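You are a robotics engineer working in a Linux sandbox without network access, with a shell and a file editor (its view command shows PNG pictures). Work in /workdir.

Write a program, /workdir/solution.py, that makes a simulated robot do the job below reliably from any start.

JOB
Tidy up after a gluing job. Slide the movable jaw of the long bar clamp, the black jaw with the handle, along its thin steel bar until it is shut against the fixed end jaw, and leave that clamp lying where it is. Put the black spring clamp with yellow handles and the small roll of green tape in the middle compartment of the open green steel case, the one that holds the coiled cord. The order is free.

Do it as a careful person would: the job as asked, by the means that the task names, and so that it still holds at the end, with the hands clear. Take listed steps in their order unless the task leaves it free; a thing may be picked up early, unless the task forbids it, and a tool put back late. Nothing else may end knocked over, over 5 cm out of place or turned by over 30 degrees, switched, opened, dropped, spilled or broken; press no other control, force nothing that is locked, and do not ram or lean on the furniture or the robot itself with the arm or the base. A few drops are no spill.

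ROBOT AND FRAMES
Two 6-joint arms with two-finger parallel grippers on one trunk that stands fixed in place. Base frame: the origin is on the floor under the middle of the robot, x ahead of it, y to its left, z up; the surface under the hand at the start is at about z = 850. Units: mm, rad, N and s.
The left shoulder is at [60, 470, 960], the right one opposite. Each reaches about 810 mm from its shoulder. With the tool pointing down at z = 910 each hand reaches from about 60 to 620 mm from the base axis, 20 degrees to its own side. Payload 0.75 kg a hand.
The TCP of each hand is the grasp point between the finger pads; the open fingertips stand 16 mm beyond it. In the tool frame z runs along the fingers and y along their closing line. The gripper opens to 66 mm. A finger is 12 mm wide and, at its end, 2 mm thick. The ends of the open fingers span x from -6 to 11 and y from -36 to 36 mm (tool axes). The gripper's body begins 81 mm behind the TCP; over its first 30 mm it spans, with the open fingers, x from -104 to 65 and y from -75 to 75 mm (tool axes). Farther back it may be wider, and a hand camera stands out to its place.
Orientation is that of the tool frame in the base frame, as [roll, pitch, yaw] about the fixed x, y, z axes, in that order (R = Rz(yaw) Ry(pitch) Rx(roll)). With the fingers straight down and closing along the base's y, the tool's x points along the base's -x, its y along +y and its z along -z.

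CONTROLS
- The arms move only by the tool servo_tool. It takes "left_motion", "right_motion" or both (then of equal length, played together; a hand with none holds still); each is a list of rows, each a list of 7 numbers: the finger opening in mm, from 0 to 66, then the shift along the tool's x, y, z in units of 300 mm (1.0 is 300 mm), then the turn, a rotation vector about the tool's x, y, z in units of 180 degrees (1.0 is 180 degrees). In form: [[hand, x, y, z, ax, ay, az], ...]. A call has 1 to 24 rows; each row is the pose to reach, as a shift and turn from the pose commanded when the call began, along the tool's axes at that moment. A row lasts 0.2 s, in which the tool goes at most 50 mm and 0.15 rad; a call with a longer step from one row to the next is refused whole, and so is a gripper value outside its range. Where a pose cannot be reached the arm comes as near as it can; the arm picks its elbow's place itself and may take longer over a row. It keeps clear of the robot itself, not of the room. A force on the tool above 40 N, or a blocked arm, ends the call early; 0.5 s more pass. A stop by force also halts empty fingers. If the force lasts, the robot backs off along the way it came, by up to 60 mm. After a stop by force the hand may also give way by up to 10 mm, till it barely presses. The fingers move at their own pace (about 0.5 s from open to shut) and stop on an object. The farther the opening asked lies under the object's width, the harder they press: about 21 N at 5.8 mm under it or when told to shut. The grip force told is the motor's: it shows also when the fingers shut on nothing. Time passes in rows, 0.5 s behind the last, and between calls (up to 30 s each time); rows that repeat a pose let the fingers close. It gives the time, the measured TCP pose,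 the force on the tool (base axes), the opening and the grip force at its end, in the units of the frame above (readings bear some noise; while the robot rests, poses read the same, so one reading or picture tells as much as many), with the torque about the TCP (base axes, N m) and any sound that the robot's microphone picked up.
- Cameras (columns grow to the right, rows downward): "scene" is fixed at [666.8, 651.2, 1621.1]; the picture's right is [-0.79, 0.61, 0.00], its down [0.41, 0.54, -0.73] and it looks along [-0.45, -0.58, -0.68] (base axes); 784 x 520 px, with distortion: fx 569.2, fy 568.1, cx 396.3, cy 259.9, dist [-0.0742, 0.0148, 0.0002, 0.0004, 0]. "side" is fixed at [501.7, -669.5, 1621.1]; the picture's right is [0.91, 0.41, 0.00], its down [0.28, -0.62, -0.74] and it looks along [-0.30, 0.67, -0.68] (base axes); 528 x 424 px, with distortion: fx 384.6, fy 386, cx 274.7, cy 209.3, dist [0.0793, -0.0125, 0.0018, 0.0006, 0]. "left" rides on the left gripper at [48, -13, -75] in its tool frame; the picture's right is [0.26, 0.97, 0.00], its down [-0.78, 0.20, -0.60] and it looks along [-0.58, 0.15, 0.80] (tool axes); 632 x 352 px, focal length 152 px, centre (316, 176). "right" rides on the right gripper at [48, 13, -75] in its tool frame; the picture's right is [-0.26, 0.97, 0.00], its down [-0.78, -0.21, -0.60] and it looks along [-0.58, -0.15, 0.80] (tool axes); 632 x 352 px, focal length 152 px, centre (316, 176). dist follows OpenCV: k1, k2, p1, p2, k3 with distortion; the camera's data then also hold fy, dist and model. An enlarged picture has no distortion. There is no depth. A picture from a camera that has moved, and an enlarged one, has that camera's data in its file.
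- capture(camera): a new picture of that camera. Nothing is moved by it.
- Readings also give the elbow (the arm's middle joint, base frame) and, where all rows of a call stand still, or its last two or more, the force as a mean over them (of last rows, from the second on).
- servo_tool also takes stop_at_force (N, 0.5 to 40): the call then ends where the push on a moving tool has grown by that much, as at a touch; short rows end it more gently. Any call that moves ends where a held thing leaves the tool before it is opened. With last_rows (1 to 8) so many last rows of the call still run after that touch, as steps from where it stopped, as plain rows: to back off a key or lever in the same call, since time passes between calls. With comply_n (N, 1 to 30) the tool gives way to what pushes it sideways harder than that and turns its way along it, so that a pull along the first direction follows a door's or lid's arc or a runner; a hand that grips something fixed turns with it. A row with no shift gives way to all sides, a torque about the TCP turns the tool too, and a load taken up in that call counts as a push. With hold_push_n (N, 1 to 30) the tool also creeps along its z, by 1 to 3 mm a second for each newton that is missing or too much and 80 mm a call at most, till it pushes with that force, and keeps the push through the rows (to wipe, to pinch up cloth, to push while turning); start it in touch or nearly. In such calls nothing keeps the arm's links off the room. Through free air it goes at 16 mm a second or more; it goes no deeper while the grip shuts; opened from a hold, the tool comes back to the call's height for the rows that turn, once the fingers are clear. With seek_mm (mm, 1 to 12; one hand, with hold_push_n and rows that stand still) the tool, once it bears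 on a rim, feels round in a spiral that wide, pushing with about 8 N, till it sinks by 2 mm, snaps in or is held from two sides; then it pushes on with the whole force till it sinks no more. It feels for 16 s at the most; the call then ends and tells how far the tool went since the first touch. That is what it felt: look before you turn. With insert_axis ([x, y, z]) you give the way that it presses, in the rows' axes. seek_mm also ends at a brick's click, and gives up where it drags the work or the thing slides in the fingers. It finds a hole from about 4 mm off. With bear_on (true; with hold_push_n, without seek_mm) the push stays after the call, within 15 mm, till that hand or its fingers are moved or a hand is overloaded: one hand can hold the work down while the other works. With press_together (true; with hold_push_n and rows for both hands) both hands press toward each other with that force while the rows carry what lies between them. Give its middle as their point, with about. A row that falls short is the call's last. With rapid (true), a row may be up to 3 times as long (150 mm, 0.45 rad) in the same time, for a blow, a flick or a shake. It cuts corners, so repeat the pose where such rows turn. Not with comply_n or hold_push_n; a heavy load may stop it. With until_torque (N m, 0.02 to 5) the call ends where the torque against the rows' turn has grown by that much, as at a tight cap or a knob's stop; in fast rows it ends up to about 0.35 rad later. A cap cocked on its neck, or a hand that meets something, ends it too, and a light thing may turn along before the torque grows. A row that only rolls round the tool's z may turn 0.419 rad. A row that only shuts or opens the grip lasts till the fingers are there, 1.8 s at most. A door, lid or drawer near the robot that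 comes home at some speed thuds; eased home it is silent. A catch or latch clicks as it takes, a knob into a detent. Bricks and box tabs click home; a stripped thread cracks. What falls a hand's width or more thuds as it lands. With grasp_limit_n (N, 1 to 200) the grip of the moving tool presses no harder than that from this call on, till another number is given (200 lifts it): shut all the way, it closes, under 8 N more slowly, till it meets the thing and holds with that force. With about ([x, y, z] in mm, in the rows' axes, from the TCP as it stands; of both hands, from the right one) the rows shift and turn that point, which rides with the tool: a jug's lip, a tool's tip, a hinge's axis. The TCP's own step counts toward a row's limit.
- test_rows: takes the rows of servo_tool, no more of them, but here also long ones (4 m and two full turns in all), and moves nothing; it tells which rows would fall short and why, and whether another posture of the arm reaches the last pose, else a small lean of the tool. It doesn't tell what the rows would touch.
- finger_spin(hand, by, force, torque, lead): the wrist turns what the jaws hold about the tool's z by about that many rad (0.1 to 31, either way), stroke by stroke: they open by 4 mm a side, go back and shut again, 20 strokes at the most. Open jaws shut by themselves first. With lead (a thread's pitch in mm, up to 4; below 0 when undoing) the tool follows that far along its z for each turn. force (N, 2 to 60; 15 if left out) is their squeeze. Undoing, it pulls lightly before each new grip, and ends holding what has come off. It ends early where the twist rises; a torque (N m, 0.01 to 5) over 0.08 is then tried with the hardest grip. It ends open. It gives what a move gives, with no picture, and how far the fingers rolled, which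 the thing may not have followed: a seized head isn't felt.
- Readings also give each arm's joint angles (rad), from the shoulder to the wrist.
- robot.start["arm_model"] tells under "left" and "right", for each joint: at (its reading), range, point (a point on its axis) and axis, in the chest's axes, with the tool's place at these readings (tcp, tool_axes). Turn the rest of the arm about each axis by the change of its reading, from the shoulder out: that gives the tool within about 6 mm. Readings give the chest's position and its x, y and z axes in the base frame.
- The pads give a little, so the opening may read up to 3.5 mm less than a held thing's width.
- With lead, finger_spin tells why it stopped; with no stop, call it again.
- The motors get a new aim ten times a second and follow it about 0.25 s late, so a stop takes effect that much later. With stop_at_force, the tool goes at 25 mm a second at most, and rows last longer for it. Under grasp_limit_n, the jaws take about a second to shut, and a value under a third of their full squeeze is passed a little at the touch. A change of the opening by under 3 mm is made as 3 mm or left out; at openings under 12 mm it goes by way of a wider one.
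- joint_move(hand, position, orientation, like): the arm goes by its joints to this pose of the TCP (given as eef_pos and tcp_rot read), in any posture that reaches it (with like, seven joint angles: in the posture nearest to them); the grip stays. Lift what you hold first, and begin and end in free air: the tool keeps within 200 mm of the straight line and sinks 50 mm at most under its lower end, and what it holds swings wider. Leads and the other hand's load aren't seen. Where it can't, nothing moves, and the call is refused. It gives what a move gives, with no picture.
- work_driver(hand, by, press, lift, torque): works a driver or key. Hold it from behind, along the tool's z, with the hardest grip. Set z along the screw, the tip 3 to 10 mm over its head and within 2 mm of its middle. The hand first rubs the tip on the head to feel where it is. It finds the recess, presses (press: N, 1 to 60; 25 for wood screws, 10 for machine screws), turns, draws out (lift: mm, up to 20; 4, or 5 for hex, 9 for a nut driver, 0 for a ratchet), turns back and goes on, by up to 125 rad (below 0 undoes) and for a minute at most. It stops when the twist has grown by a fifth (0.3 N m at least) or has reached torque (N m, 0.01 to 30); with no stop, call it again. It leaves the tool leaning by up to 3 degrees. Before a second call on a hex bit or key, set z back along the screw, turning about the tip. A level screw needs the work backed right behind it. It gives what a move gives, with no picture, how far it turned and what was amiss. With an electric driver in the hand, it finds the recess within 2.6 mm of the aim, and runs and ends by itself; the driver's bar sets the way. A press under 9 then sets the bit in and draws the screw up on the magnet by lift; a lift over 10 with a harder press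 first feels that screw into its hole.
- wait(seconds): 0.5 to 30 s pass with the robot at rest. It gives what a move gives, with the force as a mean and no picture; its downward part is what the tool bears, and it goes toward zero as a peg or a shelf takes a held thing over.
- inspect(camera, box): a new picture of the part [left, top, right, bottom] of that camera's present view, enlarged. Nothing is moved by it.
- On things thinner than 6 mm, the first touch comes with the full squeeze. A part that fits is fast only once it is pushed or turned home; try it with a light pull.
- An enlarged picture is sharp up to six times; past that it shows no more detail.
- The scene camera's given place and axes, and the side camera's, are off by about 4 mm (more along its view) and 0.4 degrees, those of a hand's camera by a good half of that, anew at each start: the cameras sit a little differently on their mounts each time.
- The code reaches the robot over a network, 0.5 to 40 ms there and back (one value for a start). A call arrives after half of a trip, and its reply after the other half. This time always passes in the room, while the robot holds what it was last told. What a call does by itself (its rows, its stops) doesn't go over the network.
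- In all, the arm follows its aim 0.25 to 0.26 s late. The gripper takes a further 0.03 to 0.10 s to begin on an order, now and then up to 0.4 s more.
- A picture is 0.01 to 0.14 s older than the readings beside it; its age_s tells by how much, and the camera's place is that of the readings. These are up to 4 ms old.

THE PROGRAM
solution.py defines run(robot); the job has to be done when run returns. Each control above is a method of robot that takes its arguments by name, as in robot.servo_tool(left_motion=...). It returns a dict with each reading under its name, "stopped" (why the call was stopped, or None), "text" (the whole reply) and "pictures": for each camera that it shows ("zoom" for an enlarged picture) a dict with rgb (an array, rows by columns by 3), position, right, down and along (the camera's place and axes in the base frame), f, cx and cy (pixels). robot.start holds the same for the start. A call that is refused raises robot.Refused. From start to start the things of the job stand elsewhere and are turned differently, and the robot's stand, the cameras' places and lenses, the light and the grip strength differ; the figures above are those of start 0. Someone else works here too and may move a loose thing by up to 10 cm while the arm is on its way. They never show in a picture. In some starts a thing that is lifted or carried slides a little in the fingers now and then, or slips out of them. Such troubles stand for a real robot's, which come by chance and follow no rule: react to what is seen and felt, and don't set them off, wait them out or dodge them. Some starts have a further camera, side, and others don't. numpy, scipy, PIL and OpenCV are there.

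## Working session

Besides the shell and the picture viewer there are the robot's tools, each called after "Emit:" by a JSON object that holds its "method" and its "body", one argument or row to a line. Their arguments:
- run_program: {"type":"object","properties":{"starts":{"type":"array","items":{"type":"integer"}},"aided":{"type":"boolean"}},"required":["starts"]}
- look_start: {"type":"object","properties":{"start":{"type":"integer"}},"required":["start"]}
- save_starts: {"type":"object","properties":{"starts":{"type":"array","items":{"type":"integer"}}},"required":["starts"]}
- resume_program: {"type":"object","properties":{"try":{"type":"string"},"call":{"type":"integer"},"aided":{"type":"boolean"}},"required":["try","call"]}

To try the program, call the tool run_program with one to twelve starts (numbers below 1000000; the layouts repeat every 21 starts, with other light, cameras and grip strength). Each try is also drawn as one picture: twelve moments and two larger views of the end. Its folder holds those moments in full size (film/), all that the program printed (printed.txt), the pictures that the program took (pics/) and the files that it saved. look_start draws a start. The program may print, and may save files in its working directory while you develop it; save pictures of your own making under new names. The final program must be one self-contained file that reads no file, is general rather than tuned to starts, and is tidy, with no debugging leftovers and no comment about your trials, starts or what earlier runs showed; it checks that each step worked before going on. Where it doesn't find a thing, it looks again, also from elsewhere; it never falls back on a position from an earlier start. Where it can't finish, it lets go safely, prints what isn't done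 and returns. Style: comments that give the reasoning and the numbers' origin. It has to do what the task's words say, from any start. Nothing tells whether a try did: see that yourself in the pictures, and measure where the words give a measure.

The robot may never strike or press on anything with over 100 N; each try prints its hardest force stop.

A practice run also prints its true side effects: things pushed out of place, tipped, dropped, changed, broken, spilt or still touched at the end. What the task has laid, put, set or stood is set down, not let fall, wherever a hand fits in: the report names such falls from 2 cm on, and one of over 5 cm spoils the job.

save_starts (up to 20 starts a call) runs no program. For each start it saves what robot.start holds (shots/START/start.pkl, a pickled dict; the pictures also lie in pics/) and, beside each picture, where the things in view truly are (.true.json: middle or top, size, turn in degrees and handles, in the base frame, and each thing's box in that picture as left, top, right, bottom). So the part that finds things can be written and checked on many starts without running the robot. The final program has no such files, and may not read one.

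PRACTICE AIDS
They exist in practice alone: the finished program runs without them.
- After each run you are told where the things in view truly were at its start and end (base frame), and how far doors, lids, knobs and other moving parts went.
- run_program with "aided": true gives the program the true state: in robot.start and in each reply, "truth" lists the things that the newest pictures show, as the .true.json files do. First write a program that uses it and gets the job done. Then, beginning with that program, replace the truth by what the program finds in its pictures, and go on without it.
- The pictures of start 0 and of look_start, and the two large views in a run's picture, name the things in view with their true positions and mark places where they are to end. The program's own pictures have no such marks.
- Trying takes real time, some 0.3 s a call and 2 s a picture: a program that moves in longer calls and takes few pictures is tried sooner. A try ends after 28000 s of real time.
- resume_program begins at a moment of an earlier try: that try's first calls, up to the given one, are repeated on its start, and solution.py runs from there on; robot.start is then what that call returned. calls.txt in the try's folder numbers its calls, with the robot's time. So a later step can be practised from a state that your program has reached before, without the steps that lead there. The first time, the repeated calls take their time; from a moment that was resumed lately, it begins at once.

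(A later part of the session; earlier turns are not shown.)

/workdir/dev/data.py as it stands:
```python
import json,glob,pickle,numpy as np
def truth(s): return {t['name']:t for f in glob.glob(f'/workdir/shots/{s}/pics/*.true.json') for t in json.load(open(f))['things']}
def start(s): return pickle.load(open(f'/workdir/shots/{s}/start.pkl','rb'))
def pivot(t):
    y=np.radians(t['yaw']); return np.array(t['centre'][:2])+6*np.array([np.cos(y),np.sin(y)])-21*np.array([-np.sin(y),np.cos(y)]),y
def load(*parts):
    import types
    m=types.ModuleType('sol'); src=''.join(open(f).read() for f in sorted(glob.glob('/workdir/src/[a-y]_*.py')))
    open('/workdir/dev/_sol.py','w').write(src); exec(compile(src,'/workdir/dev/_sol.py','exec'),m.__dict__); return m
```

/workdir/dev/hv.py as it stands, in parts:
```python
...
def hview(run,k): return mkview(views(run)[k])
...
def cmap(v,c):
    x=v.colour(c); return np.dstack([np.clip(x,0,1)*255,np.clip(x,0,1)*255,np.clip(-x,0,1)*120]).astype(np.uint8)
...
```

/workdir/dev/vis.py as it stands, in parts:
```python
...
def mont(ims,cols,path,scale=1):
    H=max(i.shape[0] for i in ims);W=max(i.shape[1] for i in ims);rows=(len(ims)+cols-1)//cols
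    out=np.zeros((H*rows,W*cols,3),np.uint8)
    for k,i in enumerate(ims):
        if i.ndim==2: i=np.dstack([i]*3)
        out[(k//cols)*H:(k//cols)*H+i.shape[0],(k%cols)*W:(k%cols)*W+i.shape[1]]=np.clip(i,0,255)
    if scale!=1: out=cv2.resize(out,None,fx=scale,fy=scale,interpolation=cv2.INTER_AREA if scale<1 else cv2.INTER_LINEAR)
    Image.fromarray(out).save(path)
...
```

```bash
cd /workdir && cat src/c_hand.py src/d_plan.py
```

```text
# ------------------------------------------------------------------------------------- hands

class Pose(namedtuple("Pose", "position axes")):
    """Of a hand: its TCP, and the tool's x, y and z as the columns of a matrix."""

    def to_base(self, points):
        return np.asarray(points, float) @ self.axes.T + self.position

    def moved(self, shift):
        return Pose(self.position + shift, self.axes)

    def drawn_out(self, height):
        """Raised by the steepest way that doesn't press a finger on what stands between the two."""
        way = UP - self.axes[2, 1] * self.axes[:, 1]
        return self.moved(height * way / way[2])

    @property
    def lean(self):
        """The rotation vector that swings the fingers from straight down to where they point."""
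        axis = np.cross(-UP, self.axes[:, 2])
        return axis / max(length(axis), 1e-9) * np.arctan2(length(axis), -self.axes[2, 2])

    @property
    def yaw(self):
        x, y, _ = turn(-self.lean) @ self.axes[:, 0]
        return np.arctan2(-y, -x)


def pointing(yaw, lean=(0, 0, 0)):
    """Tool axes with the fingers down and the camera looking along the yaw, then leant."""
    return turn(lean) @ spin(yaw) @ np.diag([-1.0, 1.0, -1.0])


# The gripper in tool axes, measured from enlarged pictures.  A finger's sections from the tip up are
# z, x from, x to, and y from and to beyond half the opening.  Behind come the rail, the motor, the
# camera and the wrist.
FINGER = [(18, -4, 9, 0, 3), (-36, -22, 24, 2, 20), (-45, -25, 27, 4, 34), (-60, -27, 22, 6, 38),
          (-81, -20, 20, 10, 42)]
PALM = [box(-20, 20, -75, 75, -100, -81), box(-104, -20, -22, 22, -130, -84),
        box(40, 65, -24, 24, -95, -70), box(-35, 35, -35, 35, -230, -100)]
WIDE = 66               # the widest opening


def finger_solids(opening):
    solids = []
    for side in (-1, 1):
        sections = [box(x0, x1, side * (opening / 2 + y0), side * (opening / 2 + y1), z, z)[::2]
                    for z, x0, x1, y0, y1 in FINGER]
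        solids += [np.stack(pair, 1).reshape(8, 3) for pair in zip(sections, sections[1:])]
    return solids


@functools.lru_cache(maxsize=None)
def hand_points(opening):
    """Points all through the hand, 14 mm apart at most."""
    clouds = []
    for solid in finger_solids(opening) + PALM:
        cloud = solid.reshape(2, 2, 2, 3)
        for axis in range(3):
            near, far = np.take(cloud, 0, axis), np.take(cloud, 1, axis)
            count = int(np.linalg.norm(far - near, axis=-1).max() / 14) + 2
            cloud = np.linspace(near, far, count, axis=axis)
        clouds.append(cloud.reshape(-1, 3))
    return np.vstack(clouds)


def camera_offset(view, pose):
    """How far a hand's camera sits from its given place (up to 6 mm), in tool axes: the shift by
    which the edges of the wide open fingers fall on edges in its picture."""
    near_side = np.sign((view.position - pose.position) @ pose.axes[:, 1])
    edges = []
    for side in (-1, 1):
        tip, heel = (-2.7, 33.5, 17.4), (7.3, 33.7, 17.7)
        front = ((7.4, 34, 18.8), (22.3, 48, -37)) if side == near_side else (heel, (18.4, 36.7, -34.5))
        edges += [np.linspace(a, b, count) * [1, side, 1]
                  for (a, b), count in (((tip, (-25.5, 39.6, -51.4)), 24), (front, 24), ((tip, heel), 10))]

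    def sharpness(offsets):
        total = 0
        for edge in edges:
            pixels = view.project(pose.to_base(edge - offsets[:, None]))
            run = pixels[:, -1:] - pixels[:, :1]
            across = run[..., ::-1] * [-1, 1] / np.linalg.norm(run, axis=2, keepdims=True)
            total += view.contrast(pixels, across).sum(1)
        return total

    best = np.zeros(3)
    for span, count in ((7, 21), (1, 11)):
        offsets = best + np.array(list(itertools.product(np.linspace(-span, span, count), repeat=3)))
        best = offsets[sharpness(offsets).argmax()]
    return best


Fix = namedtuple("Fix", "spot twist offset")


class Arm:
    """One arm.  Its poses are true ones, in the map's frame, unless they are called read."""

    HAND = 200          # from the wrist's centre to the TCP, by the arm's model
    REACH = 585         # from the shoulder to the wrist: 606 less room for the sag and the errors
    ROLL = 2.9          # of the wrist either way, short of its stop at 3.05
    TOUCH = 12          # N: the joints' friction alone can show as some 10 N on the way down

    def __init__(self, robot, side, readings):
        self.robot, self.side, self.readings = robot, side, readings
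        self.sign = 1 if side == "left" else -1
        self.shoulder = np.array([60.0, 470.0 * self.sign, 960.0])
        self.opening = WIDE
        self.fixes = []         # how the hand lay off its readings, wherever that was measured
        self.mount = camera_offset(View(robot.start["pictures"][side]), self.read)

    @property
    def read(self):
        return Pose(np.array(self.readings[self.side + "_eef_pos"], float),
                    Rotation.from_euler("xyz", self.readings[self.side + "_tcp_rot"]).as_matrix())

    @property
    def pose(self):
        return self.corrected(self.read, 1)

    @property
    def width(self):
        return self.readings[self.side + "_grip_width"]

    @property
    def holds(self):
        return self.opening == 0 and self.width > 5

    def bearing(self, point):
        return np.arctan2(point[1] - self.shoulder[1], point[0] - self.shoulder[0])

    def corrected(self, pose, sign):
        """The true pose for a read one (sign 1), or the other way round (-1), mostly by the nearest
        fix.  The twist comes from the joints, so it is kept in axes that swing with the arm."""
        if not self.fixes:
            return pose
        spots, twists, offsets = map(np.array, zip(*self.fixes))
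        weights = (((spots - pose.position[:2]) ** 2).sum(1) + 20 ** 2) ** -2
        weights *= sign / weights.sum()
        twist = spin(self.bearing(pose.position)) @ (weights @ twists)
        return Pose(pose.position + weights @ offsets, turn(twist) @ pose.axes)

    def roll(self, pose):
        return wrap(pose.yaw - self.bearing(pose.position))

    def stretch(self, pose):
        return length(self.corrected(pose, -1).to_base([0, 0, -self.HAND]) - self.shoulder)

    def reaches(self, pose):
        """A lean takes some of the wrist's roll, about half its own angle."""
        return self.stretch(pose) <= self.REACH and abs(self.roll(pose)) + length(pose.lean) / 2 < self.ROLL

    def leant_out(self, pose, about=(0, 0, 0)):
        """The pose, swung outward about a point in tool axes till the wrist is within reach."""
        point = pose.to_base(about)
        for angle in np.arange(0, 1.0, 0.02):
            axes = turn(angle * heading(self.bearing(point) - np.pi / 2)) @ pose.axes
            leant = Pose(point - axes @ about, axes)
            if self.stretch(leant) <= self.REACH:
                return leant
        raise Trouble(f"the {self.side} arm can't reach {np.round(point)}")

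    def solids(self):
        """Hulls of the whole arm, whose links are some 90 mm thick, to mask it in other views."""
        pose, cube = self.pose, box(-45, 45, -45, 45, -45, 45)
        wrist = pose.to_base([0, 0, -self.HAND])
        joints = [self.shoulder - 100 * UP, self.readings[self.side + "_elbow"], wrist]
        links = [np.vstack([cube + a, cube + b]) for a, b in zip(joints, joints[1:])]
        return links + [pose.to_base(np.vstack(part)) for part in (PALM, finger_solids(self.width + 10))]

    def look(self, bench_map=None):
        """A view from this hand.  Where it shows enough of the mapped bench, it makes a new fix."""
        view = View(self.robot.capture(camera=self.side)["pictures"][self.side])
        read, pose = self.read, self.pose
        camera = (view.position - read.position) @ read.axes + self.mount
        view.shift(pose.axes @ read.axes.T, pose.to_base(camera) - view.position)
        view.hide([pose.to_base(solid) for solid in finger_solids(self.width)])
        if bench_map:
            spot = read.position[:2]
            elsewhere = [fix for fix in self.fixes if length(fix.spot - spot) > 100]
            # Near an earlier fix little doubt is left; without one the hand may be 6 degrees off.
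            change = (len(elsewhere) < len(self.fixes) and bench_map.align(view, 0.025, 4)
                      or bench_map.align(view, 0.08, 8))
            if change:
                axes = change[0] @ pose.axes
                twist = rotvec(axes @ read.axes.T) @ spin(self.bearing(spot))
                self.fixes = elsewhere + [Fix(spot, twist, view.position - axes @ camera - read.position)]
        return view

    def line(self, start, goal, pace):
        """Poses on the straight way, pace mm apart at most.  The wrist rolls clear of its stop."""
        (roll0, lean0), (roll1, lean1) = [(self.roll(pose), pose.lean) for pose in (start, goal)]
        count = int(length(goal.position - start.position) / pace) + 1
        while True:
            poses = []
            for share in np.linspace(0, 1, count + 1):
                position = start.position + share * (goal.position - start.position)
                yaw = self.bearing(position) + roll0 + share * (roll1 - roll0)
                poses.append(Pose(position, pointing(yaw, lean0 + share * (lean1 - lean0))))
            step = max(length(rotvec(a.axes.T @ b.axes)) for a, b in zip(poses, poses[1:]))
            if step < 0.13:         # a row may turn by 0.15
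                return poses[1:]
            count = int(count * step / 0.12) + 1

    def send(self, rows, **options):
        try:
            reply = self.robot.servo_tool(**{self.side + "_motion": np.array(rows, float).tolist()}, **options)
        except self.robot.Refused as refusal:
            raise Trouble(f"a move was refused ({refusal})") from refusal
        self.readings.update(reply)
        return reply["stopped"]

    def grip(self, opening):
        self.opening = float(np.clip(opening, 0, WIDE))
        self.send([[self.opening, 0, 0, 0, 0, 0, 0]] * 2)

    def move(self, goal, pace, **options):
        """One straight move by what is still missing.  Returns why it was stopped, or None."""
        origin = self.read
        poses = self.line(origin, self.corrected(goal, -1), pace)
        for first in range(0, len(poses), 24):
            batch = poses[first:first + 24]
            stopped = self.send([[self.opening, *(pose.position - origin.position) @ origin.axes / 300,
                                  *rotvec(origin.axes.T @ pose.axes) / np.pi] for pose in batch], **options)
            if stopped:
                return stopped
            origin = batch[-1]
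        return None

    def is_at(self, goal, within):
        """Small steps up or down are lost in the joints' friction, so height counts for half."""
        pose = self.pose
        return (length((goal.position - pose.position) * [1, 1, 0.5]) < within
                and length(rotvec(goal.axes @ pose.axes.T)) < 0.05)

    def reach(self, goal, within=2.0, pace=35):
        """Moves through free air, and makes up for what the soft joints leave undone."""
        for _ in range(3):
            stopped = self.move(goal, pace)
            if stopped:
                raise Trouble(f"the {self.side} hand was stopped ({stopped})")
            if self.is_at(goal, within):
                return
        if length(goal.position - self.pose.position) > 25:
            raise Trouble(f"the {self.side} hand fell short")

    def feel_toward(self, goal, within=2.0, pace=12):
        """Moves slowly, up to the goal or a touch, and returns the way that is left.  Friction can
        feel like a touch, so one counts only if the hand gets no farther on trying again."""
        for _ in range(4):
            before = self.pose.position
            stopped = self.move(goal, pace, stop_at_force=self.TOUCH)
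            if self.is_at(goal, within) or (stopped and length(self.pose.position - before) < 2):
                break
        return length(goal.position - self.pose.position)


# ---------------------------------------------------------------------------------- planning

Block = namedtuple("Block", "origin axes low high")

# Unknown things on the bench (a cork block, a sponge, tools) stand up to 35 mm high.
ODDMENTS = Block(np.zeros(3), np.eye(3), np.array([-2e3, -2e3, 0]), np.array([2e3, 2e3, BENCH + 35]))

# The middle compartment in the case's frame: x from and to, y from and to; its floor is 4 mm up.
BAY, BAY_FLOOR = (-140, 61, -83, 87), 4
BAY_MIDDLE = np.array([(BAY[0] + BAY[1]) / 2, (BAY[2] + BAY[3]) / 2, 32])      # at half the dividers' height


def blocks_of(place, solids):
    return [Block(place.origin, spin(place.yaw), points.min(0), points.max(0)) for points in solids]


def case_blocks(place):
    """The walls, the carrying handle, what lies around the middle compartment, and the lid."""
    x0, x1, y0, y1 = BAY
    solids = [box(side * CASE_X, side * (CASE_X - 3), -CASE_Y, CASE_Y, 0, CASE_TOP) for side in (-1, 1)]
    solids += [box(-CASE_X, CASE_X, side * CASE_Y, side * (CASE_Y - 3), 0, CASE_TOP) for side in (-1, 1)]
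    solids += [box(x0 - 45, x0, -70, 70, 0, 70), box(x0, CASE_X, -CASE_Y, y0, 0, 65),
               box(x1, CASE_X, y0, y1, 0, 65), box(x0, CASE_X, y1, CASE_Y, 0, 80)]
    hinge = np.array([CASE_X, 0, CASE_TOP])
    span = LID_EDGE - hinge
    lid = Block(place.to_base(hinge), spin(place.yaw) @ turn([0, -np.arctan2(span[2], span[0]), 0]),
                np.array([0, -CASE_Y, -5]), np.array([length(span), CASE_Y, 20]))
    return blocks_of(place, solids) + [lid]


def clamp_blocks(place):
    bar = box(-BAR_WIDTH / 2, BAR_WIDTH / 2, 0, BAR_END, 0, BAR_TOP)
    return blocks_of(place, [points for points, _ in clamp_parts(place.gap)] + [bar])


def hand_blocks(pose, opening):
    return [Block(pose.position, pose.axes, points.min(0), points.max(0))
            for points in finger_solids(opening) + PALM]


def clearance(points, blocks):
    """The least distance from any of the points to any of the blocks; 0 if one is inside."""
    least = np.inf
    for origin, axes, low, high in blocks:
        local = (points - origin) @ axes
        least = min(least, ((local - np.clip(local, low, high)) ** 2).sum(1).min())
    return np.sqrt(least)


HOVER = 33              # above a grip the fingertips pass 10 mm over the tallest thing of the job


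class Grip(namedtuple("Grip", "pose opening width")):
    """A hand's pose in a thing's own frame, the opening it comes with, and the width it should feel."""

    def at(self, place, above=0.0):
        """The hand's pose on the thing at this place, or on its way there."""
        return Pose(place.to_base(self.pose.position), spin(place.yaw) @ self.pose.axes).drawn_out(above)

    def taken(self, place, pose):
        """The grip as it is, with the thing at this place and the hand at that pose."""
        return self._replace(pose=Pose(place.to_local(pose.position), spin(-place.yaw) @ pose.axes))

    def place(self, pose):
        """Where the thing is with the hand at this pose."""
        yaw = pose.yaw - self.pose.yaw
        x, y, z = pose.position - spin(yaw) @ self.pose.position
        return Place(x, y, yaw, z=z)


def grips_at(spot, closing, opening, width, pitches, rolls):
    """Grips with the middle of the pads over a spot, closing along the given heading, either way
    round.  They pitch about the closing line and roll across it; the fingertips stay 4 mm up."""
    grips, tips = [], np.vstack(finger_solids(opening))
    tips = tips[tips[:, 2] > 0]
    for yaw, pitch, roll in itertools.product(closing + np.array([-0.5, 0.5]) * np.pi, pitches, rolls):
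        axes = pointing(yaw, roll * heading(closing - np.pi / 2) + pitch * heading(closing))
        position = np.append(spot, 0.0) - 10 * axes[:, 2]
        position[2] = 4 - (tips @ axes.T)[:, 2].min()
        grips.append(Grip(Pose(position, axes), opening, width))
    return grips


def tape_grips():
    """By the wall, one finger in the 30 mm hole: that leaves room to roll but hardly to pitch."""
    return [grip for angle in np.radians(np.arange(0, 360, 20))
            for grip in grips_at(23 * heading(angle)[:2], angle, 34, 16, (-0.15, 0, 0.15),
                                 np.arange(-0.5, 0.51, 0.1))]


def spring_grips():
    """Across both legs by the pivot, where they are parallel and a squeeze doesn't open them.  A hand
    that leans over the handles, which spread, grips nearer the nose.  Where none of that can be
    reached, one leg will do, and lets the hand roll as well."""
    grips = [grip for pitch in np.arange(-0.8, 0.81, 0.1)
             for grip in grips_at((10 + 18 * max(-pitch, 0), 0), np.pi / 2, WIDE, 54, [pitch], (-0.12, 0, 0.12))]
    for side in (-1, 1):
        grips += grips_at((-22, 25 * side), np.pi / 2 - 0.19 * side, 32, 13,
                          np.arange(-0.6, 0.61, 0.2), (-0.5, -0.35, 0.35, 0.5))
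    return grips


# A berth is a place in the case's frame, about a cord's thickness or two above the floor.  The clamp
# lies along the compartment's right side with its nose short of the plug, and the tape left of it.
# The least share is how much of a thing has to be in sight to tell it from other things.
Loose = namedtuple("Loose", "name parts colours least_share round grips berths")
SPRING = Loose("spring clamp", spring_parts(), ["yellow", "black"], 0.7, False, spring_grips(),
               [Place(-53, -24, 0.0, z=BAY_FLOOR + 8)])
TAPE = Loose("tape", tape_parts(), ["green"], 0.45, True, tape_grips(),
             [Place(-33, 46, yaw, z=BAY_FLOOR + 10) for yaw in np.radians(np.arange(0, 360, 20))])


def body_of(thing):
    return np.vstack([points for points, _ in thing.parts])


def awkwardness(arm, grip, place, blocks):
    """What a grip at a place costs, in radians of lean; infinite out of reach or with under 5 mm of room."""
    poses = [grip.at(place), grip.at(place, HOVER)]
    if not all(arm.reaches(pose) for pose in poses):
        return np.inf
    local = hand_points(grip.opening)
    points = np.vstack([pose.to_base(local) for pose in poses])
    palm = poses[0].to_base(local[local[:, 2] < -30])
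    room = min(clearance(points, blocks), palm[:, 2].min() - BENCH - 10)
    if room < 5:
        return np.inf
    return length(grip.pose.lean) + 0.03 * abs(arm.roll(poses[0])) + 0.6 * max(1 - room / 25, 0)


def cheapest(choices, cost, bound):
    """The choice of least cost, or None.  The bound of a choice is a quick floor under its cost."""
    best, least = None, np.inf
    for floor, k in sorted((bound(choice), k) for k, choice in enumerate(choices)):
        if floor >= least:
            break
        value = cost(choices[k])
        if value < least:
            best, least = choices[k], value
    return best
```

```bash
cd /workdir && cat src/e_job.py
```

```text
# --------------------------------------------------------------------------------------- job

class Bench:
    """What is known of the bench and the things on it, and how the hands get about and look."""

    def __init__(self, robot):
        self.robot = robot
        readings = dict(robot.start)        # every reply tells of both arms
        self.arms = [Arm(robot, side, readings) for side in ("left", "right")]
        self.map = BenchMap()
        self.overview = None        # the latest view of the scene camera
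        self.case = self.clamp = None
        self.places = {}            # of the loose things on the bench, as far as they are known
        self.failed = []            # hand poses at which a grip came to nothing

    def other(self, arm):
        return next(other for other in self.arms if other is not arm)

    def nearest(self, point):
        return min(self.arms, key=lambda arm: length(arm.shoulder - point))

    def blocks(self, but=None):
        blocks = case_blocks(self.case) if self.case else []
        if self.clamp and but != "bar clamp":
            blocks += clamp_blocks(self.clamp)
        for thing in (TAPE, SPRING):
            if thing.name in self.places and thing.name != but:
                blocks += blocks_of(self.places[thing.name], [points for points, _ in thing.parts])
        return blocks

    def travel(self, arm, goal, load=None):
        """Up, across and down to the goal, no higher than the hand and its load need.  The 22 mm of
        room are for the arm's sag; beside the lid there may be only less."""
        points = hand_points(round(max(arm.opening, arm.width)))
        if load is not None:
            points = np.vstack([points, load])
        start, blocks = arm.pose, self.blocks() + [ODDMENTS]
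        heights = np.arange(min(start.position[2], goal.position[2]), BENCH + 300, 15)
        for room, height in itertools.product((22, 8), heights):
            corners = [arm.leant_out(end.moved(max(height - end.position[2], 0) * UP)) for end in (start, goal)]
            way = [corners[0]] + arm.line(*corners, 25)
            if all(clearance(pose.to_base(points), blocks) > room for pose in way):
                break
        else:
            raise Trouble("there is no free way for the hand")
        pace = 40 if load is None else 25
        for corner, end in zip(corners, (start, goal)):
            if corner.position[2] > end.position[2] + 3:
                arm.reach(corner, 5, pace)
        arm.reach(goal, 3, pace)

    def withdraw(self, *arms):
        """Takes hands back over the robot's own stand, out of the way and out of the view."""
        for arm in arms or self.arms:
            rest = Pose(np.array([130.0, 230.0 * arm.sign, BENCH + 250]), pointing(0.0))
            if length(rest.position - arm.pose.position) > 30:
                self.travel(arm, rest)

    def screened(self, picture):
        screens = [solid for arm in self.arms for solid in arm.solids()]
        return View(picture).hide(screens + (case_screens(self.case) if self.case else []))

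    def fixed_views(self):
        self.withdraw()
        self.overview = self.screened(self.robot.capture(camera="scene")["pictures"]["scene"])
        self.map.add(self.overview)
        yield self.overview
        if "side" in self.robot.start["pictures"]:
            view = self.screened(self.robot.capture(camera="side")["pictures"]["side"])
            self.map.align(view, 0.012, 6)          # the errors of two fixed cameras together
            yield view

    def enlarge(self, point):
        """Sharpens the map some 200 mm around a point, for a hand that comes close."""
        size = np.array(self.overview.free.shape[::-1])
        pixels_per_mm = self.overview.focal[0] / length(point - self.overview.position)
        half = size * min(230 * pixels_per_mm / size[0], 0.5)
        middle = np.clip(self.overview.project(point), half, size - half)
        window = [int(edge) for edge in np.r_[middle - half, middle + half]]
        self.map.add(self.screened(self.robot.inspect(camera="scene", box=window)["pictures"]["zoom"]))

    def overlook(self, arm, point, distance):
        """A hand's view down on a point, which then lies in the part that its fingers leave free."""
        in_sight = np.array([26.0, 0.0, distance])
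        axes = pointing(arm.bearing(point))
        arm.opening = WIDE
        self.travel(arm, arm.leant_out(Pose(point - axes @ in_sight, axes), in_sight))
        return arm.look(self.map).hide(self.other(arm).solids())

    def views(self):
        """Ever more views of the bench: from the fixed cameras, then from the hands."""
        yield from self.fixed_views()
        for bearing, radius, arm in itertools.product((0.9, 0.2), (600, 300, 450, 750), self.arms):
            point = arm.shoulder + radius * heading(-arm.sign * bearing)
            point[2] = BENCH
            try:
                self.withdraw(self.other(arm))
                view = self.overlook(arm, point, 250)
            except Trouble:
                continue
            yield view.hide(case_screens(self.case) if self.case else [])

    def search(self, finder, name):
        for view in self.views():
            sighting = finder(view)
            if sighting:
                return sighting.place
        raise Trouble(f"the {name} is nowhere to be seen")

    def survey(self):
        """Finds the case, and notes whatever else is in plain view, to keep clear of it."""
        self.case = self.search(find_case, "case")
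        for view in self.fixed_views():
            sighting = self.clamp is None and find_clamp(view)
            if sighting:
                self.clamp = sighting.place
            for thing in (TAPE, SPRING):
                sighting = thing.name not in self.places and find_loose(view, thing)
                if sighting:
                    self.places[thing.name] = sighting.place
        for place in self.places.values():
            self.enlarge(place.origin)

    def clutter(self, points):
        """From 0 to 1, how much of the bench under these points wasn't seen to be bare."""
        ground = np.c_[points[:, :2], np.full(len(points), BENCH + 10)]
        return float(1 - sample(self.overview.colour("bare"), self.overview.project(ground[None])).mean()) / 2

    def take(self, arm, grip, place):
        """From just above, lowers the fingers round a thing and shuts them on it."""
        goal = grip.at(place)
        if arm.feel_toward(goal) < 7:
            arm.grip(0)
            if abs(arm.width - grip.width) < 5:         # the pads give by up to 3.5 mm
                return
        self.failed.append(goal)
        self.release(arm, grip.opening)
        raise Trouble("the fingers didn't get hold as they should")

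    def release(self, arm, opening=None):
        """Opens just enough not to push at anything, and draws the fingers out the way they came."""
        arm.grip(opening or arm.width + 12)
        arm.reach(arm.pose.drawn_out(HOVER + 10), 4, 15)

    def let_go(self):
        """After a trouble, opens any shut hand.  What it holds is first lowered till it is borne."""
        for arm in self.arms:
            if arm.opening == 0:
                with contextlib.suppress(Trouble):
                    if arm.holds:
                        pose = arm.pose
                        arm.feel_toward(pose.moved(min(BENCH + 22 - pose.position[2], 0) * UP), 5)
                    self.release(arm)


class Stowing:
    """Puts the tape and the spring clamp in the middle compartment, with the arm nearer to it."""

    def __init__(self, bench):
        self.bench = bench
        self.arm = bench.nearest(bench.case.origin)

    def berths(self, thing):
        """The thing's places in the compartment, each with its cost."""
        case = self.bench.case
        return [(0.0, Place(*case.to_base([berth.x, berth.y, 0])[:2], case.yaw + berth.yaw, z=BENCH + berth.z))
                for berth in thing.berths]

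    def landings(self, thing):
        """Places from which the stowing hand can take the thing upright, each with its cost: the bare,
        roomy and near ones are cheap.  They lie between things on the bench, and so on the bench."""
        bench, body = self.bench, body_of(thing)
        start, case = bench.places[thing.name], box(-CASE_X, CASE_X, -CASE_Y, CASE_Y, 0, CASE_TOP)
        blocks = bench.blocks(but=thing.name) + blocks_of(bench.case, [case])
        standing = [start.to_base(body), bench.case.to_base(case)]
        if bench.clamp:
            standing.append(bench.clamp.to_base([[0, 0, 0], [0, BAR_END, 0]]))
        sides = ConvexHull(np.vstack(standing)[:, :2]).equations
        upright = [grip for grip in thing.grips if length(grip.pose.lean) < 0.01][:2]
        landings = []
        for x, y, _ in flat_grid(around(self.arm.shoulder, 560), BENCH, 20).reshape(-1, 3):
            for swing in np.radians(np.arange(-180, 180, 20)):
                place = Place(x, y, start.yaw + swing)
                points = place.to_base(body)
                room = (points[:, :2] @ sides[:, :2].T + sides[:, 2]).max() < -5 and clearance(points, blocks)
                if room > 15:
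                    cost = min(awkwardness(self.arm, grip, place, blocks) for grip in upright)
                    cost += length(place.origin - start.origin) / 1000 + 0.05 * abs(swing) + 8 / room
                    landings.append((cost + bench.clutter(points), place))
        return [landing for landing in landings if landing[0] < np.inf]

    def pick_cost(self, arm, grip, place, blocks):
        """Dearer are fingertips on unknown things, grips that failed before, and one leg of the clamp."""
        cost = awkwardness(arm, grip, place, blocks)
        if cost < np.inf:
            pose, span = grip.at(place), grip.opening / 2 + 8
            cost += 0.3 * self.bench.clutter(pose.to_base(box(-8, 12, -span, span, 15, 15)))
            cost += 0.3 * sum(length(pose.position - old.position) < 15
                              and length(rotvec(pose.axes @ old.axes.T)) < 0.4 for old in self.bench.failed)
            cost += 0.5 * (grip.width < 15)
        return cost

    def plan(self, thing):
        """An arm, a grip and a goal: the compartment, which only a hand within 12 degrees of upright
        fits into, or else a landing on the way to it."""
        place, blocks = self.bench.places[thing.name], self.bench.blocks(but=thing.name)

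        def cost(choice):
            floor, arm, grip, goal = choice
            return floor + awkwardness(arm, grip._replace(opening=min(grip.width + 12, WIDE)), goal, blocks)

        for arms, lean, goals_for in (([self.arm], 0.21, self.berths), (self.bench.arms, np.inf, self.landings)):
            picks = [(self.pick_cost(arm, grip, place, blocks), arm, grip)
                     for arm in arms for grip in thing.grips if length(grip.pose.lean) < lean]
            picks = sorted((pick for pick in picks if pick[0] < np.inf), key=lambda pick: pick[0])[:40]
            choices = [(first + second, arm, grip, goal)
                       for second, goal in goals_for(thing) for first, arm, grip in picks]
            choice = cheapest(choices, cost, lambda choice: choice[0] + length(choice[2].pose.lean))
            if choice:
                return choice[1:]
        raise Trouble(f"no hand can get at the {thing.name}")

    def pick(self, arm, thing, grip):
        """Closes in on the thing by sight and takes hold of it.  Returns where it lay."""
        bench = self.bench
        place = planned = bench.places[thing.name]
        arm.opening = grip.opening
        bench.travel(arm, arm.leant_out(grip.at(place, HOVER).moved(45 * UP)))
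        for _ in range(5):
            view = arm.look(bench.map)
            sighting = (best_of([fit_loose(view, thing, place)], 0.55, 0.25)
                        or find_loose(view, thing, around(place.origin, 200), place.z))
            if sighting is None:
                del bench.places[thing.name]
                raise Trouble(f"the {thing.name} isn't where it was")
            place = bench.places[thing.name] = sighting.place
            if length(place.origin - planned.origin) > 25 or abs(wrap(place.yaw - planned.yaw)) > 0.2:
                raise Trouble(f"the {thing.name} lies elsewhere now")
            if length((grip.at(place, HOVER).position - arm.pose.position) * [1, 1, 0.3]) < 3:
                break
            arm.reach(grip.at(place, HOVER))
        bench.take(arm, grip, place)
        return bench.places.pop(thing.name)

    def put(self, arm, thing, grip, goal):
        """Carries the held thing to the goal, sets it down and lets go.

        The case is entered up to 22 mm nearer the compartment's middle, clear of the walls.  At a
        height of 50 mm, between the plug's top and the dividers', the thing moves over its berth.
        """
        bench, body = self.bench, body_of(thing)
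        into_case = goal.z > BENCH
        low = goal._replace(z=BENCH + (50 if into_case else 30))
        entry, high = low, low._replace(z=BENCH + 55)
        if into_case:
            inward = bench.case.to_base(BAY_MIDDLE) - goal.to_base((body.min(0) + body.max(0)) / 2)
            x, y = goal.origin[:2] + inward[:2] * min(22 / length(inward[:2]), 1)
            entry = low._replace(x=x, y=y)
            high = entry._replace(z=BENCH + CASE_TOP + 25)
        bench.travel(arm, arm.leant_out(grip.at(high)), (body - grip.pose.position) @ grip.pose.axes)
        view = arm.look(None if into_case else bench.map)
        expected = grip.place(arm.pose)
        sighting = best_of([fit_loose(view, thing, expected)], 0.5, 0.25)
        if sighting:                # it may have slid in the fingers
            grip = grip.taken(sighting.place, grip.at(expected))
        if arm.feel_toward(grip.at(entry), 4, 20) > 15:
            raise Trouble(f"the {thing.name} met something on its way down")
        if into_case:
            arm.feel_toward(grip.at(low), 4)
        short = arm.feel_toward(grip.at(goal), 3, 10)
        if not arm.holds:
            raise Trouble(f"the {thing.name} slipped out of the fingers")
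        if short > (30 if into_case else 15):       # in the case, it may rest on the cord's loops
            raise Trouble(f"the {thing.name} met something on its way down")
        if not into_case:
            bench.places[thing.name] = goal
        bench.release(arm)

    def shift(self, thing, arm, grip, goal):
        """Picks and puts.  What can't be put down at the goal goes back to where it came from."""
        self.bench.withdraw(self.bench.other(arm))
        start = self.pick(arm, thing, grip)
        grip = grip.taken(start, arm.pose)
        try:
            self.put(arm, thing, grip, goal)
        except Trouble:
            if arm.holds:
                self.put(arm, thing, grip, start)
            raise

    def missing(self):
        """Looks into the compartment, which also gives the hand a fix there.  Returns the things
        that aren't in it: of those that are, the bright colour shows over 500 square mm at least,
        a quarter of the tape's face and half of what is yellow on the clamp."""
        bench, step = self.bench, 2.0
        bench.withdraw(bench.other(self.arm))
        view = bench.overlook(self.arm, bench.case.to_base(BAY_MIDDLE), 190)
        pixels = view.project(bench.case.to_base(flat_grid(BAY, BAY_MIDDLE[2], step)))
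        return [thing for thing in (TAPE, SPRING)
                if (sample(view.colour(thing.colours[0]), pixels) > 0.5).sum() * step ** 2 < 500]

    def run(self):
        """The tape goes first, which clears the bench for the clamp, unless there is no getting at it."""
        bench = self.bench
        things, put_off = self.missing(), None
        for _ in range(14):
            if not things:
                return
            thing = put_off = things[-1] if things[0] is put_off else things[0]
            try:
                if thing.name not in bench.places:
                    bench.places[thing.name] = bench.search(lambda view: find_loose(view, thing), thing.name)
                    bench.enlarge(bench.places[thing.name].origin)
                steps = self.plan(thing)
                put_off = None
                self.shift(thing, *steps)
            except Trouble as trouble:
                print(f"Trying again: {trouble}.")
                bench.let_go()
            if thing.name not in bench.places:
                things = self.missing()
        if things:
            raise Trouble(" and ".join(f"the {thing.name}" for thing in things) + " didn't get into the case")


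class Shutting:
    """Shuts the bar clamp: one hand holds the bar's free end, the other pushes the jaw."""

    SHUT = 3            # a gap as small as this can't be told from none in a hand's picture
    RUN_UP = 22         # from the jaw's back to the TCP of the shut fingers, which are 18 mm thick there

    def __init__(self, bench):
        self.bench = bench

    def measure(self):
        """Looks down on the jaws with the hand that is nearer to them, and returns that hand."""
        bench = self.bench
        if bench.clamp is None:
            bench.clamp = bench.search(find_clamp, "bar clamp")
        jaws = bench.clamp.to_base([-30, bench.clamp.gap / 2 + 20, JAW_TOP])
        arm = bench.nearest(jaws)
        if not bench.other(arm).holds:
            bench.withdraw(bench.other(arm))
        sighting = find_clamp(bench.overlook(arm, jaws, 130))
        bench.clamp = sighting and sighting.place
        if sighting is None:
            raise Trouble("the bar clamp isn't where it was")
        return arm

    def choose(self, arm, grips, blocks):
        grip = cheapest(grips, lambda grip: awkwardness(arm, grip, self.bench.clamp, blocks),
                        lambda grip: length(grip.pose.lean))
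        if grip is None:
            raise Trouble(f"the {arm.side} hand can't get at the bar clamp")
        return grip

    def push_grip(self, pusher):
        """Shut fingers behind the jaw, close to the bar so that it doesn't jam, across from the handle."""
        spot = -34, self.bench.clamp.gap + JAW_BACK + self.RUN_UP
        grips = grips_at(spot, np.pi / 2, 0, 0, np.arange(-0.6, 0.61, 0.1), [0])
        return self.choose(pusher, grips, self.bench.blocks(but="bar clamp"))

    def settle_over(self, arm, grip):
        """Brings a hand over its place on the bar clamp, by the bench's grain."""
        bench = self.bench
        arm.opening = grip.opening
        bench.travel(arm, arm.leant_out(grip.at(bench.clamp, HOVER).moved(25 * UP)))
        arm.look(bench.map)
        arm.reach(grip.at(bench.clamp, HOVER))

    def hold(self, holder):
        bench = self.bench
        pushing = self.push_grip(bench.other(holder)).at(bench.clamp)
        blocks = bench.blocks(but="bar clamp") + hand_blocks(pushing, 0) + hand_blocks(pushing.moved(60 * UP), 0)
        grips = [grip for back in (30, 60, 90) for grip in
                 grips_at((0, BAR_END - back), 0.0, 50, BAR_WIDTH, np.arange(-0.8, 0.81, 0.1), [0])]
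        grip = self.choose(holder, grips, blocks)
        self.settle_over(holder, grip)
        bench.take(holder, grip, bench.clamp)

    def push(self, pusher, holder):
        """Pushes the jaw to 8 mm short of home, then on in small steps till the holding arm, which
        is soft, begins to go along: then the jaw has met the fixed one."""
        clamp, grip = self.bench.clamp, self.push_grip(pusher)
        self.settle_over(pusher, grip)
        start = grip.at(clamp).moved(4 * UP)        # the fingertips mustn't scrape the bench
        if pusher.feel_toward(start) > 7:
            raise Trouble("the pushing fingers met something on their way down")
        way = -heading(clamp.yaw + np.pi / 2)
        home = clamp.gap + self.RUN_UP - 9
        held_at = holder.pose.position
        for stroke in np.linspace(0, home - 8, int(home / 45) + 2)[1:]:
            pusher.move(start.moved(stroke * way), 8, stop_at_force=20)
        home += (holder.pose.position - held_at) @ way
        held_at = holder.pose.position
        for stroke in np.arange(home - 3, home + 15, 4):
            stopped = pusher.move(start.moved(stroke * way), 8, stop_at_force=20)
            if stopped or (holder.pose.position - held_at) @ way > 2.5:
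                break
        pusher.reach(pusher.pose.moved(-12 * way), 6, 10)
        pusher.reach(pusher.pose.moved(50 * UP), 6)

    def run(self):
        bench = self.bench
        if bench.clamp:
            for along in (80, BAR_END - 60):
                bench.enlarge(bench.clamp.to_base([40, along, 0]))
        for attempts_left in range(4, -1, -1):
            try:
                pusher = self.measure()
                if bench.clamp.gap < self.SHUT:
                    return
                if attempts_left:
                    holder = bench.other(pusher)
                    self.hold(holder)
                    self.measure()          # taking hold may have shifted it
                    self.push(pusher, holder)
                    bench.release(holder)
            except Trouble as trouble:
                print(f"Trying again: {trouble}.")
                bench.let_go()
        raise Trouble("the bar clamp wasn't seen to be shut")


def run(robot):
    bench = Bench(robot)

    def stow():
        bench.survey()
        Stowing(bench).run()

    for step in (stow, Shutting(bench).run, bench.withdraw):
        try:
            step()
        except Trouble as trouble:
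            print(f"Not done: {trouble}.")
            bench.let_go()
```

```bash
cd /workdir && cat src/z_debug.py && cat dev/hv.py dev/t1.py dev/vis.py && ls runs && ls runs/011_start2 && cat build.sh
```

```text
# ======== development hooks (not part of the final program)
import time as _time, pickle as _pickle
np.set_printoptions(precision=1, suppress=True, linewidth=200)
_T = {}; _V = []; _LOG = open("log.txt", "w")
def _p(*a):
    _LOG.write(" ".join(str(x) for x in a) + "\n"); _LOG.flush()
_print = print
def print(*a):
    _print(*a); _p("PRINT", *a)
def _f(x):
    if isinstance(x, Sighting): return f"S({_f(x.place)} m={x.match:.2f} sh={x.share:.2f})"
    if isinstance(x, Place): return f"P({x.x:.1f},{x.y:.1f},{np.degrees(x.yaw):.1f}d,g{x.gap:.1f},z{x.z:.0f})"
    if isinstance(x, Pose): return f"[{x.position} yaw {np.degrees(x.yaw):.0f} lean {np.degrees(x.lean[:2])}]"
    if isinstance(x, Grip): return f"G({_f(x.pose)} o{x.opening} w{x.width})"
    if isinstance(x, Arm): return x.side
    if isinstance(x, Loose): return x.name
    if isinstance(x, tuple): return " ".join(_f(y) for y in x)
    if isinstance(x, list) and x and isinstance(x[0], Loose): return str([t.name for t in x])
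    if isinstance(x, (View, list)) or callable(x): return ""
    if isinstance(x, np.ndarray) and x.size > 6: return ""
    return str(x)
def _truth():
    out = []
    for n, a in (("insulating tape", "T"), ("spring clamp", "S"), ("bar clamp", "B"), ("bar clamp jaw", "J"), ("box charger plug", "P")):
        t = _T.get(n)
        if t: out.append(a + " " + ",".join(f"{v:.0f}" for v in t["centre"]) + "".join(f" {k[0]}{t[k]}" for k in ("yaw", "now", "tilt") if k in t))
    return " | ".join(out)
def _wrap(owner, name, truth=False):
    get = owner.__getitem__ if isinstance(owner, dict) else lambda n: getattr(owner, n)
    f = get(name)
    def g(*a, **k):
        t = _time.process_time()
        try: r = f(*a, **k)
        except Trouble as e:
            _p("  !", name, e); raise
        _p("  *", name, _f(tuple(x for x in a if not isinstance(x, (Bench, Stowing, Shutting)))), "->", _f(r), f"{_time.process_time()-t:.1f}s")
        if truth and _T: _p("    truth", _truth())
        return r
    owner.__setitem__(name, g) if isinstance(owner, dict) else setattr(owner, name, g)
for _n in ("find_loose", "find_clamp", "find_case"): _wrap(globals(), _n)
for _n in ("take", "release", "let_go"): _wrap(Bench, _n, True)
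for _n in ("plan", "pick", "put", "missing"): _wrap(Stowing, _n, _n == "missing")
for _n in ("measure", "push", "choose"): _wrap(Shutting, _n, _n != "choose")
_fit = fit_loose
def fit_loose(view, thing, place):
    r = _fit(view, thing, place)
    import sys
    if sys._getframe(1).f_code.co_name in ("pick", "put", "refit"): _p("  * fit", _f(place), "->", _f(r))
    return r
_move = Arm.move
def _mv(self, goal, pace, **k):
    a = self.pose.position; r = _move(self, goal, pace, **k); rd = self.readings
    other = "right" if self.side == "left" else "left"
    _p(f"mv {self.side[0]} t={rd['time_s']:.1f} by {goal.position-a} to {_f(goal)} err {self.pose.position-goal.position} {np.degrees(length(rotvec(goal.axes@self.pose.axes.T))):.1f}d",
       "F", np.array(rd[self.side+"_contact_force"]), "w", self.width, f"q7 {rd[self.side+'_joint angles'][6]:.2f} st {self.stretch(self.pose):.0f}", (r or "")[:90],
       "REACH" if "reach" in rd["text"] else "", ("oth %s" % np.array(rd[other+"_eef_pos"])) if k.get("stop_at_force", 0) > 15 else "",
       *[l for l in rd["text"].split("\n") if "sound" in l.lower() or "heard" in l.lower()])
    return r
Arm.move = _mv
_grip = Arm.grip
def _gr(self, o):
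    _grip(self, o); _p(f"grip {self.side[0]} {o:.1f} -> {self.width} {self.readings[self.side+'_grip_force']}", _f(self.pose))
Arm.grip = _gr
_look = Arm.look
def _lk(self, m=None):
    a = self.pose; f0 = self.fixes; v = _look(self, m); b = self.pose
    _p(f"look {self.side[0]} #{len(_V)} fix={self.fixes is not f0} d {b.position-a.position} {np.degrees(rotvec(b.axes@a.axes.T))} off {b.position-self.read.position} tw {np.degrees(rotvec(b.axes@self.read.axes.T))}")
    _V.append(dict(rgb=v.rgb, position=v.position.copy(), axes=v.axes.copy(), focal=v.focal, centre=v.centre, free=v.free > 0, pose=tuple(b), truth=dict(_T)))
    return v
Arm.look = _lk
class _Spy:
    def __init__(s, r):
        s._r = r; s.start = r.start; s.Refused = r.Refused
        for t in r.start.get("truth", []): _T[t["name"]] = t
    def __getattr__(s, n):
        def call(**k):
            o = getattr(s._r, n)(**k)
            for t in o.get("truth", []): _T[t["name"]] = t
            return o
        return call
_run = run
def run(robot):
    try: _run(_Spy(robot))
    finally:
        _p("END", _truth()); _pickle.dump(_V, open("views.pkl", "wb"))
from data import *; from vis import *
m=load(); np.set_printoptions(precision=1,suppress=True,linewidth=200)
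def mkview(d):
    v=m.View(dict(rgb=d['rgb'],position=d['position'],right=d['axes'][0],down=d['axes'][1],along=d['axes'][2],f=d['focal'][0],cx=d['centre'][0]+.5,cy=d['centre'][1]+.5)); v.free=d['free'].astype(np.float32); return v
_c={}
def views(run):
    if run not in _c: _c[run]=pickle.load(open(f'/workdir/runs/{run}/views.pkl','rb'))
    return _c[run]
def hview(run,k): return mkview(views(run)[k])
def outline(v,parts,place,im=None,col=(255,0,255)):
    im=gam(v.rgb,.7).copy() if im is None else im
    for pts,c in parts:
        h=cv2.convexHull(np.round(np.clip(v.project(place.to_base(pts)),-3000,3000)).astype(np.int32)); cv2.polylines(im,[h],True,col if c!='black' else (0,255,255),1)
    return im
def cmap(v,c):
    x=v.colour(c); return np.dstack([np.clip(x,0,1)*255,np.clip(x,0,1)*255,np.clip(-x,0,1)*120]).astype(np.uint8)
def P(x,y,a=0,g=0,z=850): return m.Place(x,y,np.radians(a),g,z)
from hv import *
ims=[]
for run,k,p in (('011_start2',6,P(517.5,91,297.4)),('011_start3',6,P(459,90.5,152)),('011_start5',5,P(602,106,310.7)),('011_start6',6,P(486.5,135.5,152))):
    v=hview(run,k); ims+=[outline(v,m.SPRING.parts,p),cmap(v,'yellow'),cmap(v,'black')]
mont(ims,3,'dev/tmp.png',.85)
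import numpy as np, cv2, pickle
from PIL import Image
def mont(ims,cols,path,scale=1):
    H=max(i.shape[0] for i in ims);W=max(i.shape[1] for i in ims);rows=(len(ims)+cols-1)//cols
    out=np.zeros((H*rows,W*cols,3),np.uint8)
    for k,i in enumerate(ims):
        if i.ndim==2: i=np.dstack([i]*3)
        out[(k//cols)*H:(k//cols)*H+i.shape[0],(k%cols)*W:(k%cols)*W+i.shape[1]]=np.clip(i,0,255)
    if scale!=1: out=cv2.resize(out,None,fx=scale,fy=scale,interpolation=cv2.INTER_AREA if scale<1 else cv2.INTER_LINEAR)
    Image.fromarray(out).save(path)
def project(c,P):
    d=np.asarray(P,float)-c['position']; z=d@c['along']; x=(d@c['right'])/z; y=(d@c['down'])/z
    if 'dist' in c:
        k1,k2,p1,p2,k3=c['dist']; r2=x*x+y*y; k=1+r2*(k1+r2*(k2+r2*k3))
        x,y=x*k+2*p1*x*y+p2*(r2+2*x*x), y*k+p1*(r2+2*y*y)+2*p2*x*y
    u=c['cx']+c['f']*x; v=c['cy']+c.get('fy',c['f'])*y
    return np.stack([np.where(z>1,u,-1e4),np.where(z>1,v,-1e4)],-1)
def ortho(c,x0,x1,y0,y1,z,res=1.):
    X,Y=np.meshgrid(np.arange(x0,x1,res),np.arange(y0,y1,res),indexing='ij')
    uv=project(c,np.dstack([X,Y,np.full_like(X,z,dtype=float)])).astype(np.float32)-0.5
    return cv2.remap(c['rgb'],uv[...,0],uv[...,1],cv2.INTER_LINEAR)
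def gridded(im,x0,y0,res,step=10):
    im=im.copy()
    for i in range(im.shape[0]):
        x=x0+i*res
        if abs(x/step-round(x/step))<res/step/2-1e-9 or abs(x/step-round(x/step))<1e-9:
            big=round(x/step)%5==0
            im[i,::(2 if big else 6)]=(0,255,255)
            if big: cv2.putText(im,str(int(round(x))),(2,i-2),0,.4,(255,255,255))
    for j in range(im.shape[1]):
        y=y0+j*res
        if abs(y/step-round(y/step))<res/step/2-1e-9 or abs(y/step-round(y/step))<1e-9:
            big=round(y/step)%5==0
            im[::(2 if big else 6),j]=(0,255,255)
            if big: cv2.putText(im,str(int(round(y))),(j+2,12),0,.4,(255,255,255))
    return im
def gam(im,g=.6): return (255*(im/255.)**g).astype(np.uint8)
003_start0
004_start0
005_start11
006_start0
007_start3
010_start1
011_start0
011_start2
011_start3
011_start4
011_start5
011_start6
calls.txt
film
film.png
log.txt
pics
printed.txt
solution.py
views.pkl
#!/bin/sh
# build.sh [debug]
cd /workdir; cat src/[a-y]_*.py > solution.py; [ "$1" = debug ] && cat src/z_debug.py >> solution.py; python3 -m py_compile solution.py; wc -l solution.py
```

```bash
cd /workdir && cat > dev/t1.py <<'E'
from hv import *
ims=[]
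for run,k in (('011_start2',18),('011_start2',20),('011_start3',48),('011_start5',31),('011_start6',43)):
    v=hview(run,k); ims+=[gam(v.rgb,.7),cmap(v,'black')]
mont(ims,2,'dev/tmp.png',1)
E
python3 dev/t1.py; grep -n "look r\|find_clamp\|measure" runs/011_start2/log.txt | cut -c1-200 | tail -30
```

```text
4:  * find_clamp  -> S(P(346.7,-418.7,0.8d,g135.5,z850) m=1.10 sh=0.97) 1.1s
165:look r #18 fix=True d [-0.   5.3  0.5] [ 2.1 -1.  -2.6] off [-0.   5.3  0.5] tw [ 2.1 -1.  -2.6]
166:  * find_clamp  -> S(P(348.2,-417.5,0.7d,g133.9,z850) m=1.06 sh=0.93) 1.1s
167:  * measure  -> right 1.6s
194:look r #20 fix=True d [-0.2  0.2 -0.4] [ 0.  -0.2 -0.1] off [-0.2  5.5  0. ] tw [ 2.1 -1.3 -2.7]
195:  * find_clamp  -> None 0.8s
196:  ! measure the bar clamp isn't where it was
202:  * find_clamp  -> S(P(346.4,-418.6,0.7d,g135.4,z850) m=1.08 sh=0.97) 1.2s
205:look r #21 fix=True d [0.3 0.2 0.6] [-0.2  0.2  0.1] off [0.1 5.7 0.6] tw [ 1.9 -1.1 -2.7]
206:  * find_clamp  -> None 0.9s
207:  ! measure the bar clamp isn't where it was
213:  * find_clamp  -> S(P(346.6,-418.5,0.8d,g135.3,z850) m=1.08 sh=0.97) 0.9s
216:look r #22 fix=True d [-0.7  0.1  0.1] [-0.1 -0.1  0. ] off [-0.6  5.8  0.7] tw [ 1.9 -1.1 -2.6]
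217:  * find_clamp  -> None 0.9s
218:  ! measure the bar clamp isn't where it was
224:  * find_clamp  -> S(P(346.8,-418.7,0.8d,g135.5,z850) m=1.09 sh=0.97) 1.3s
227:look r #23 fix=True d [ 0.6 -0.3  0. ] [ 0.1  0.  -0. ] off [0.  5.5 0.8] tw [ 1.9 -1.1 -2.6]
228:  * find_clamp  -> None 0.9s
229:  ! measure the bar clamp isn't where it was
```

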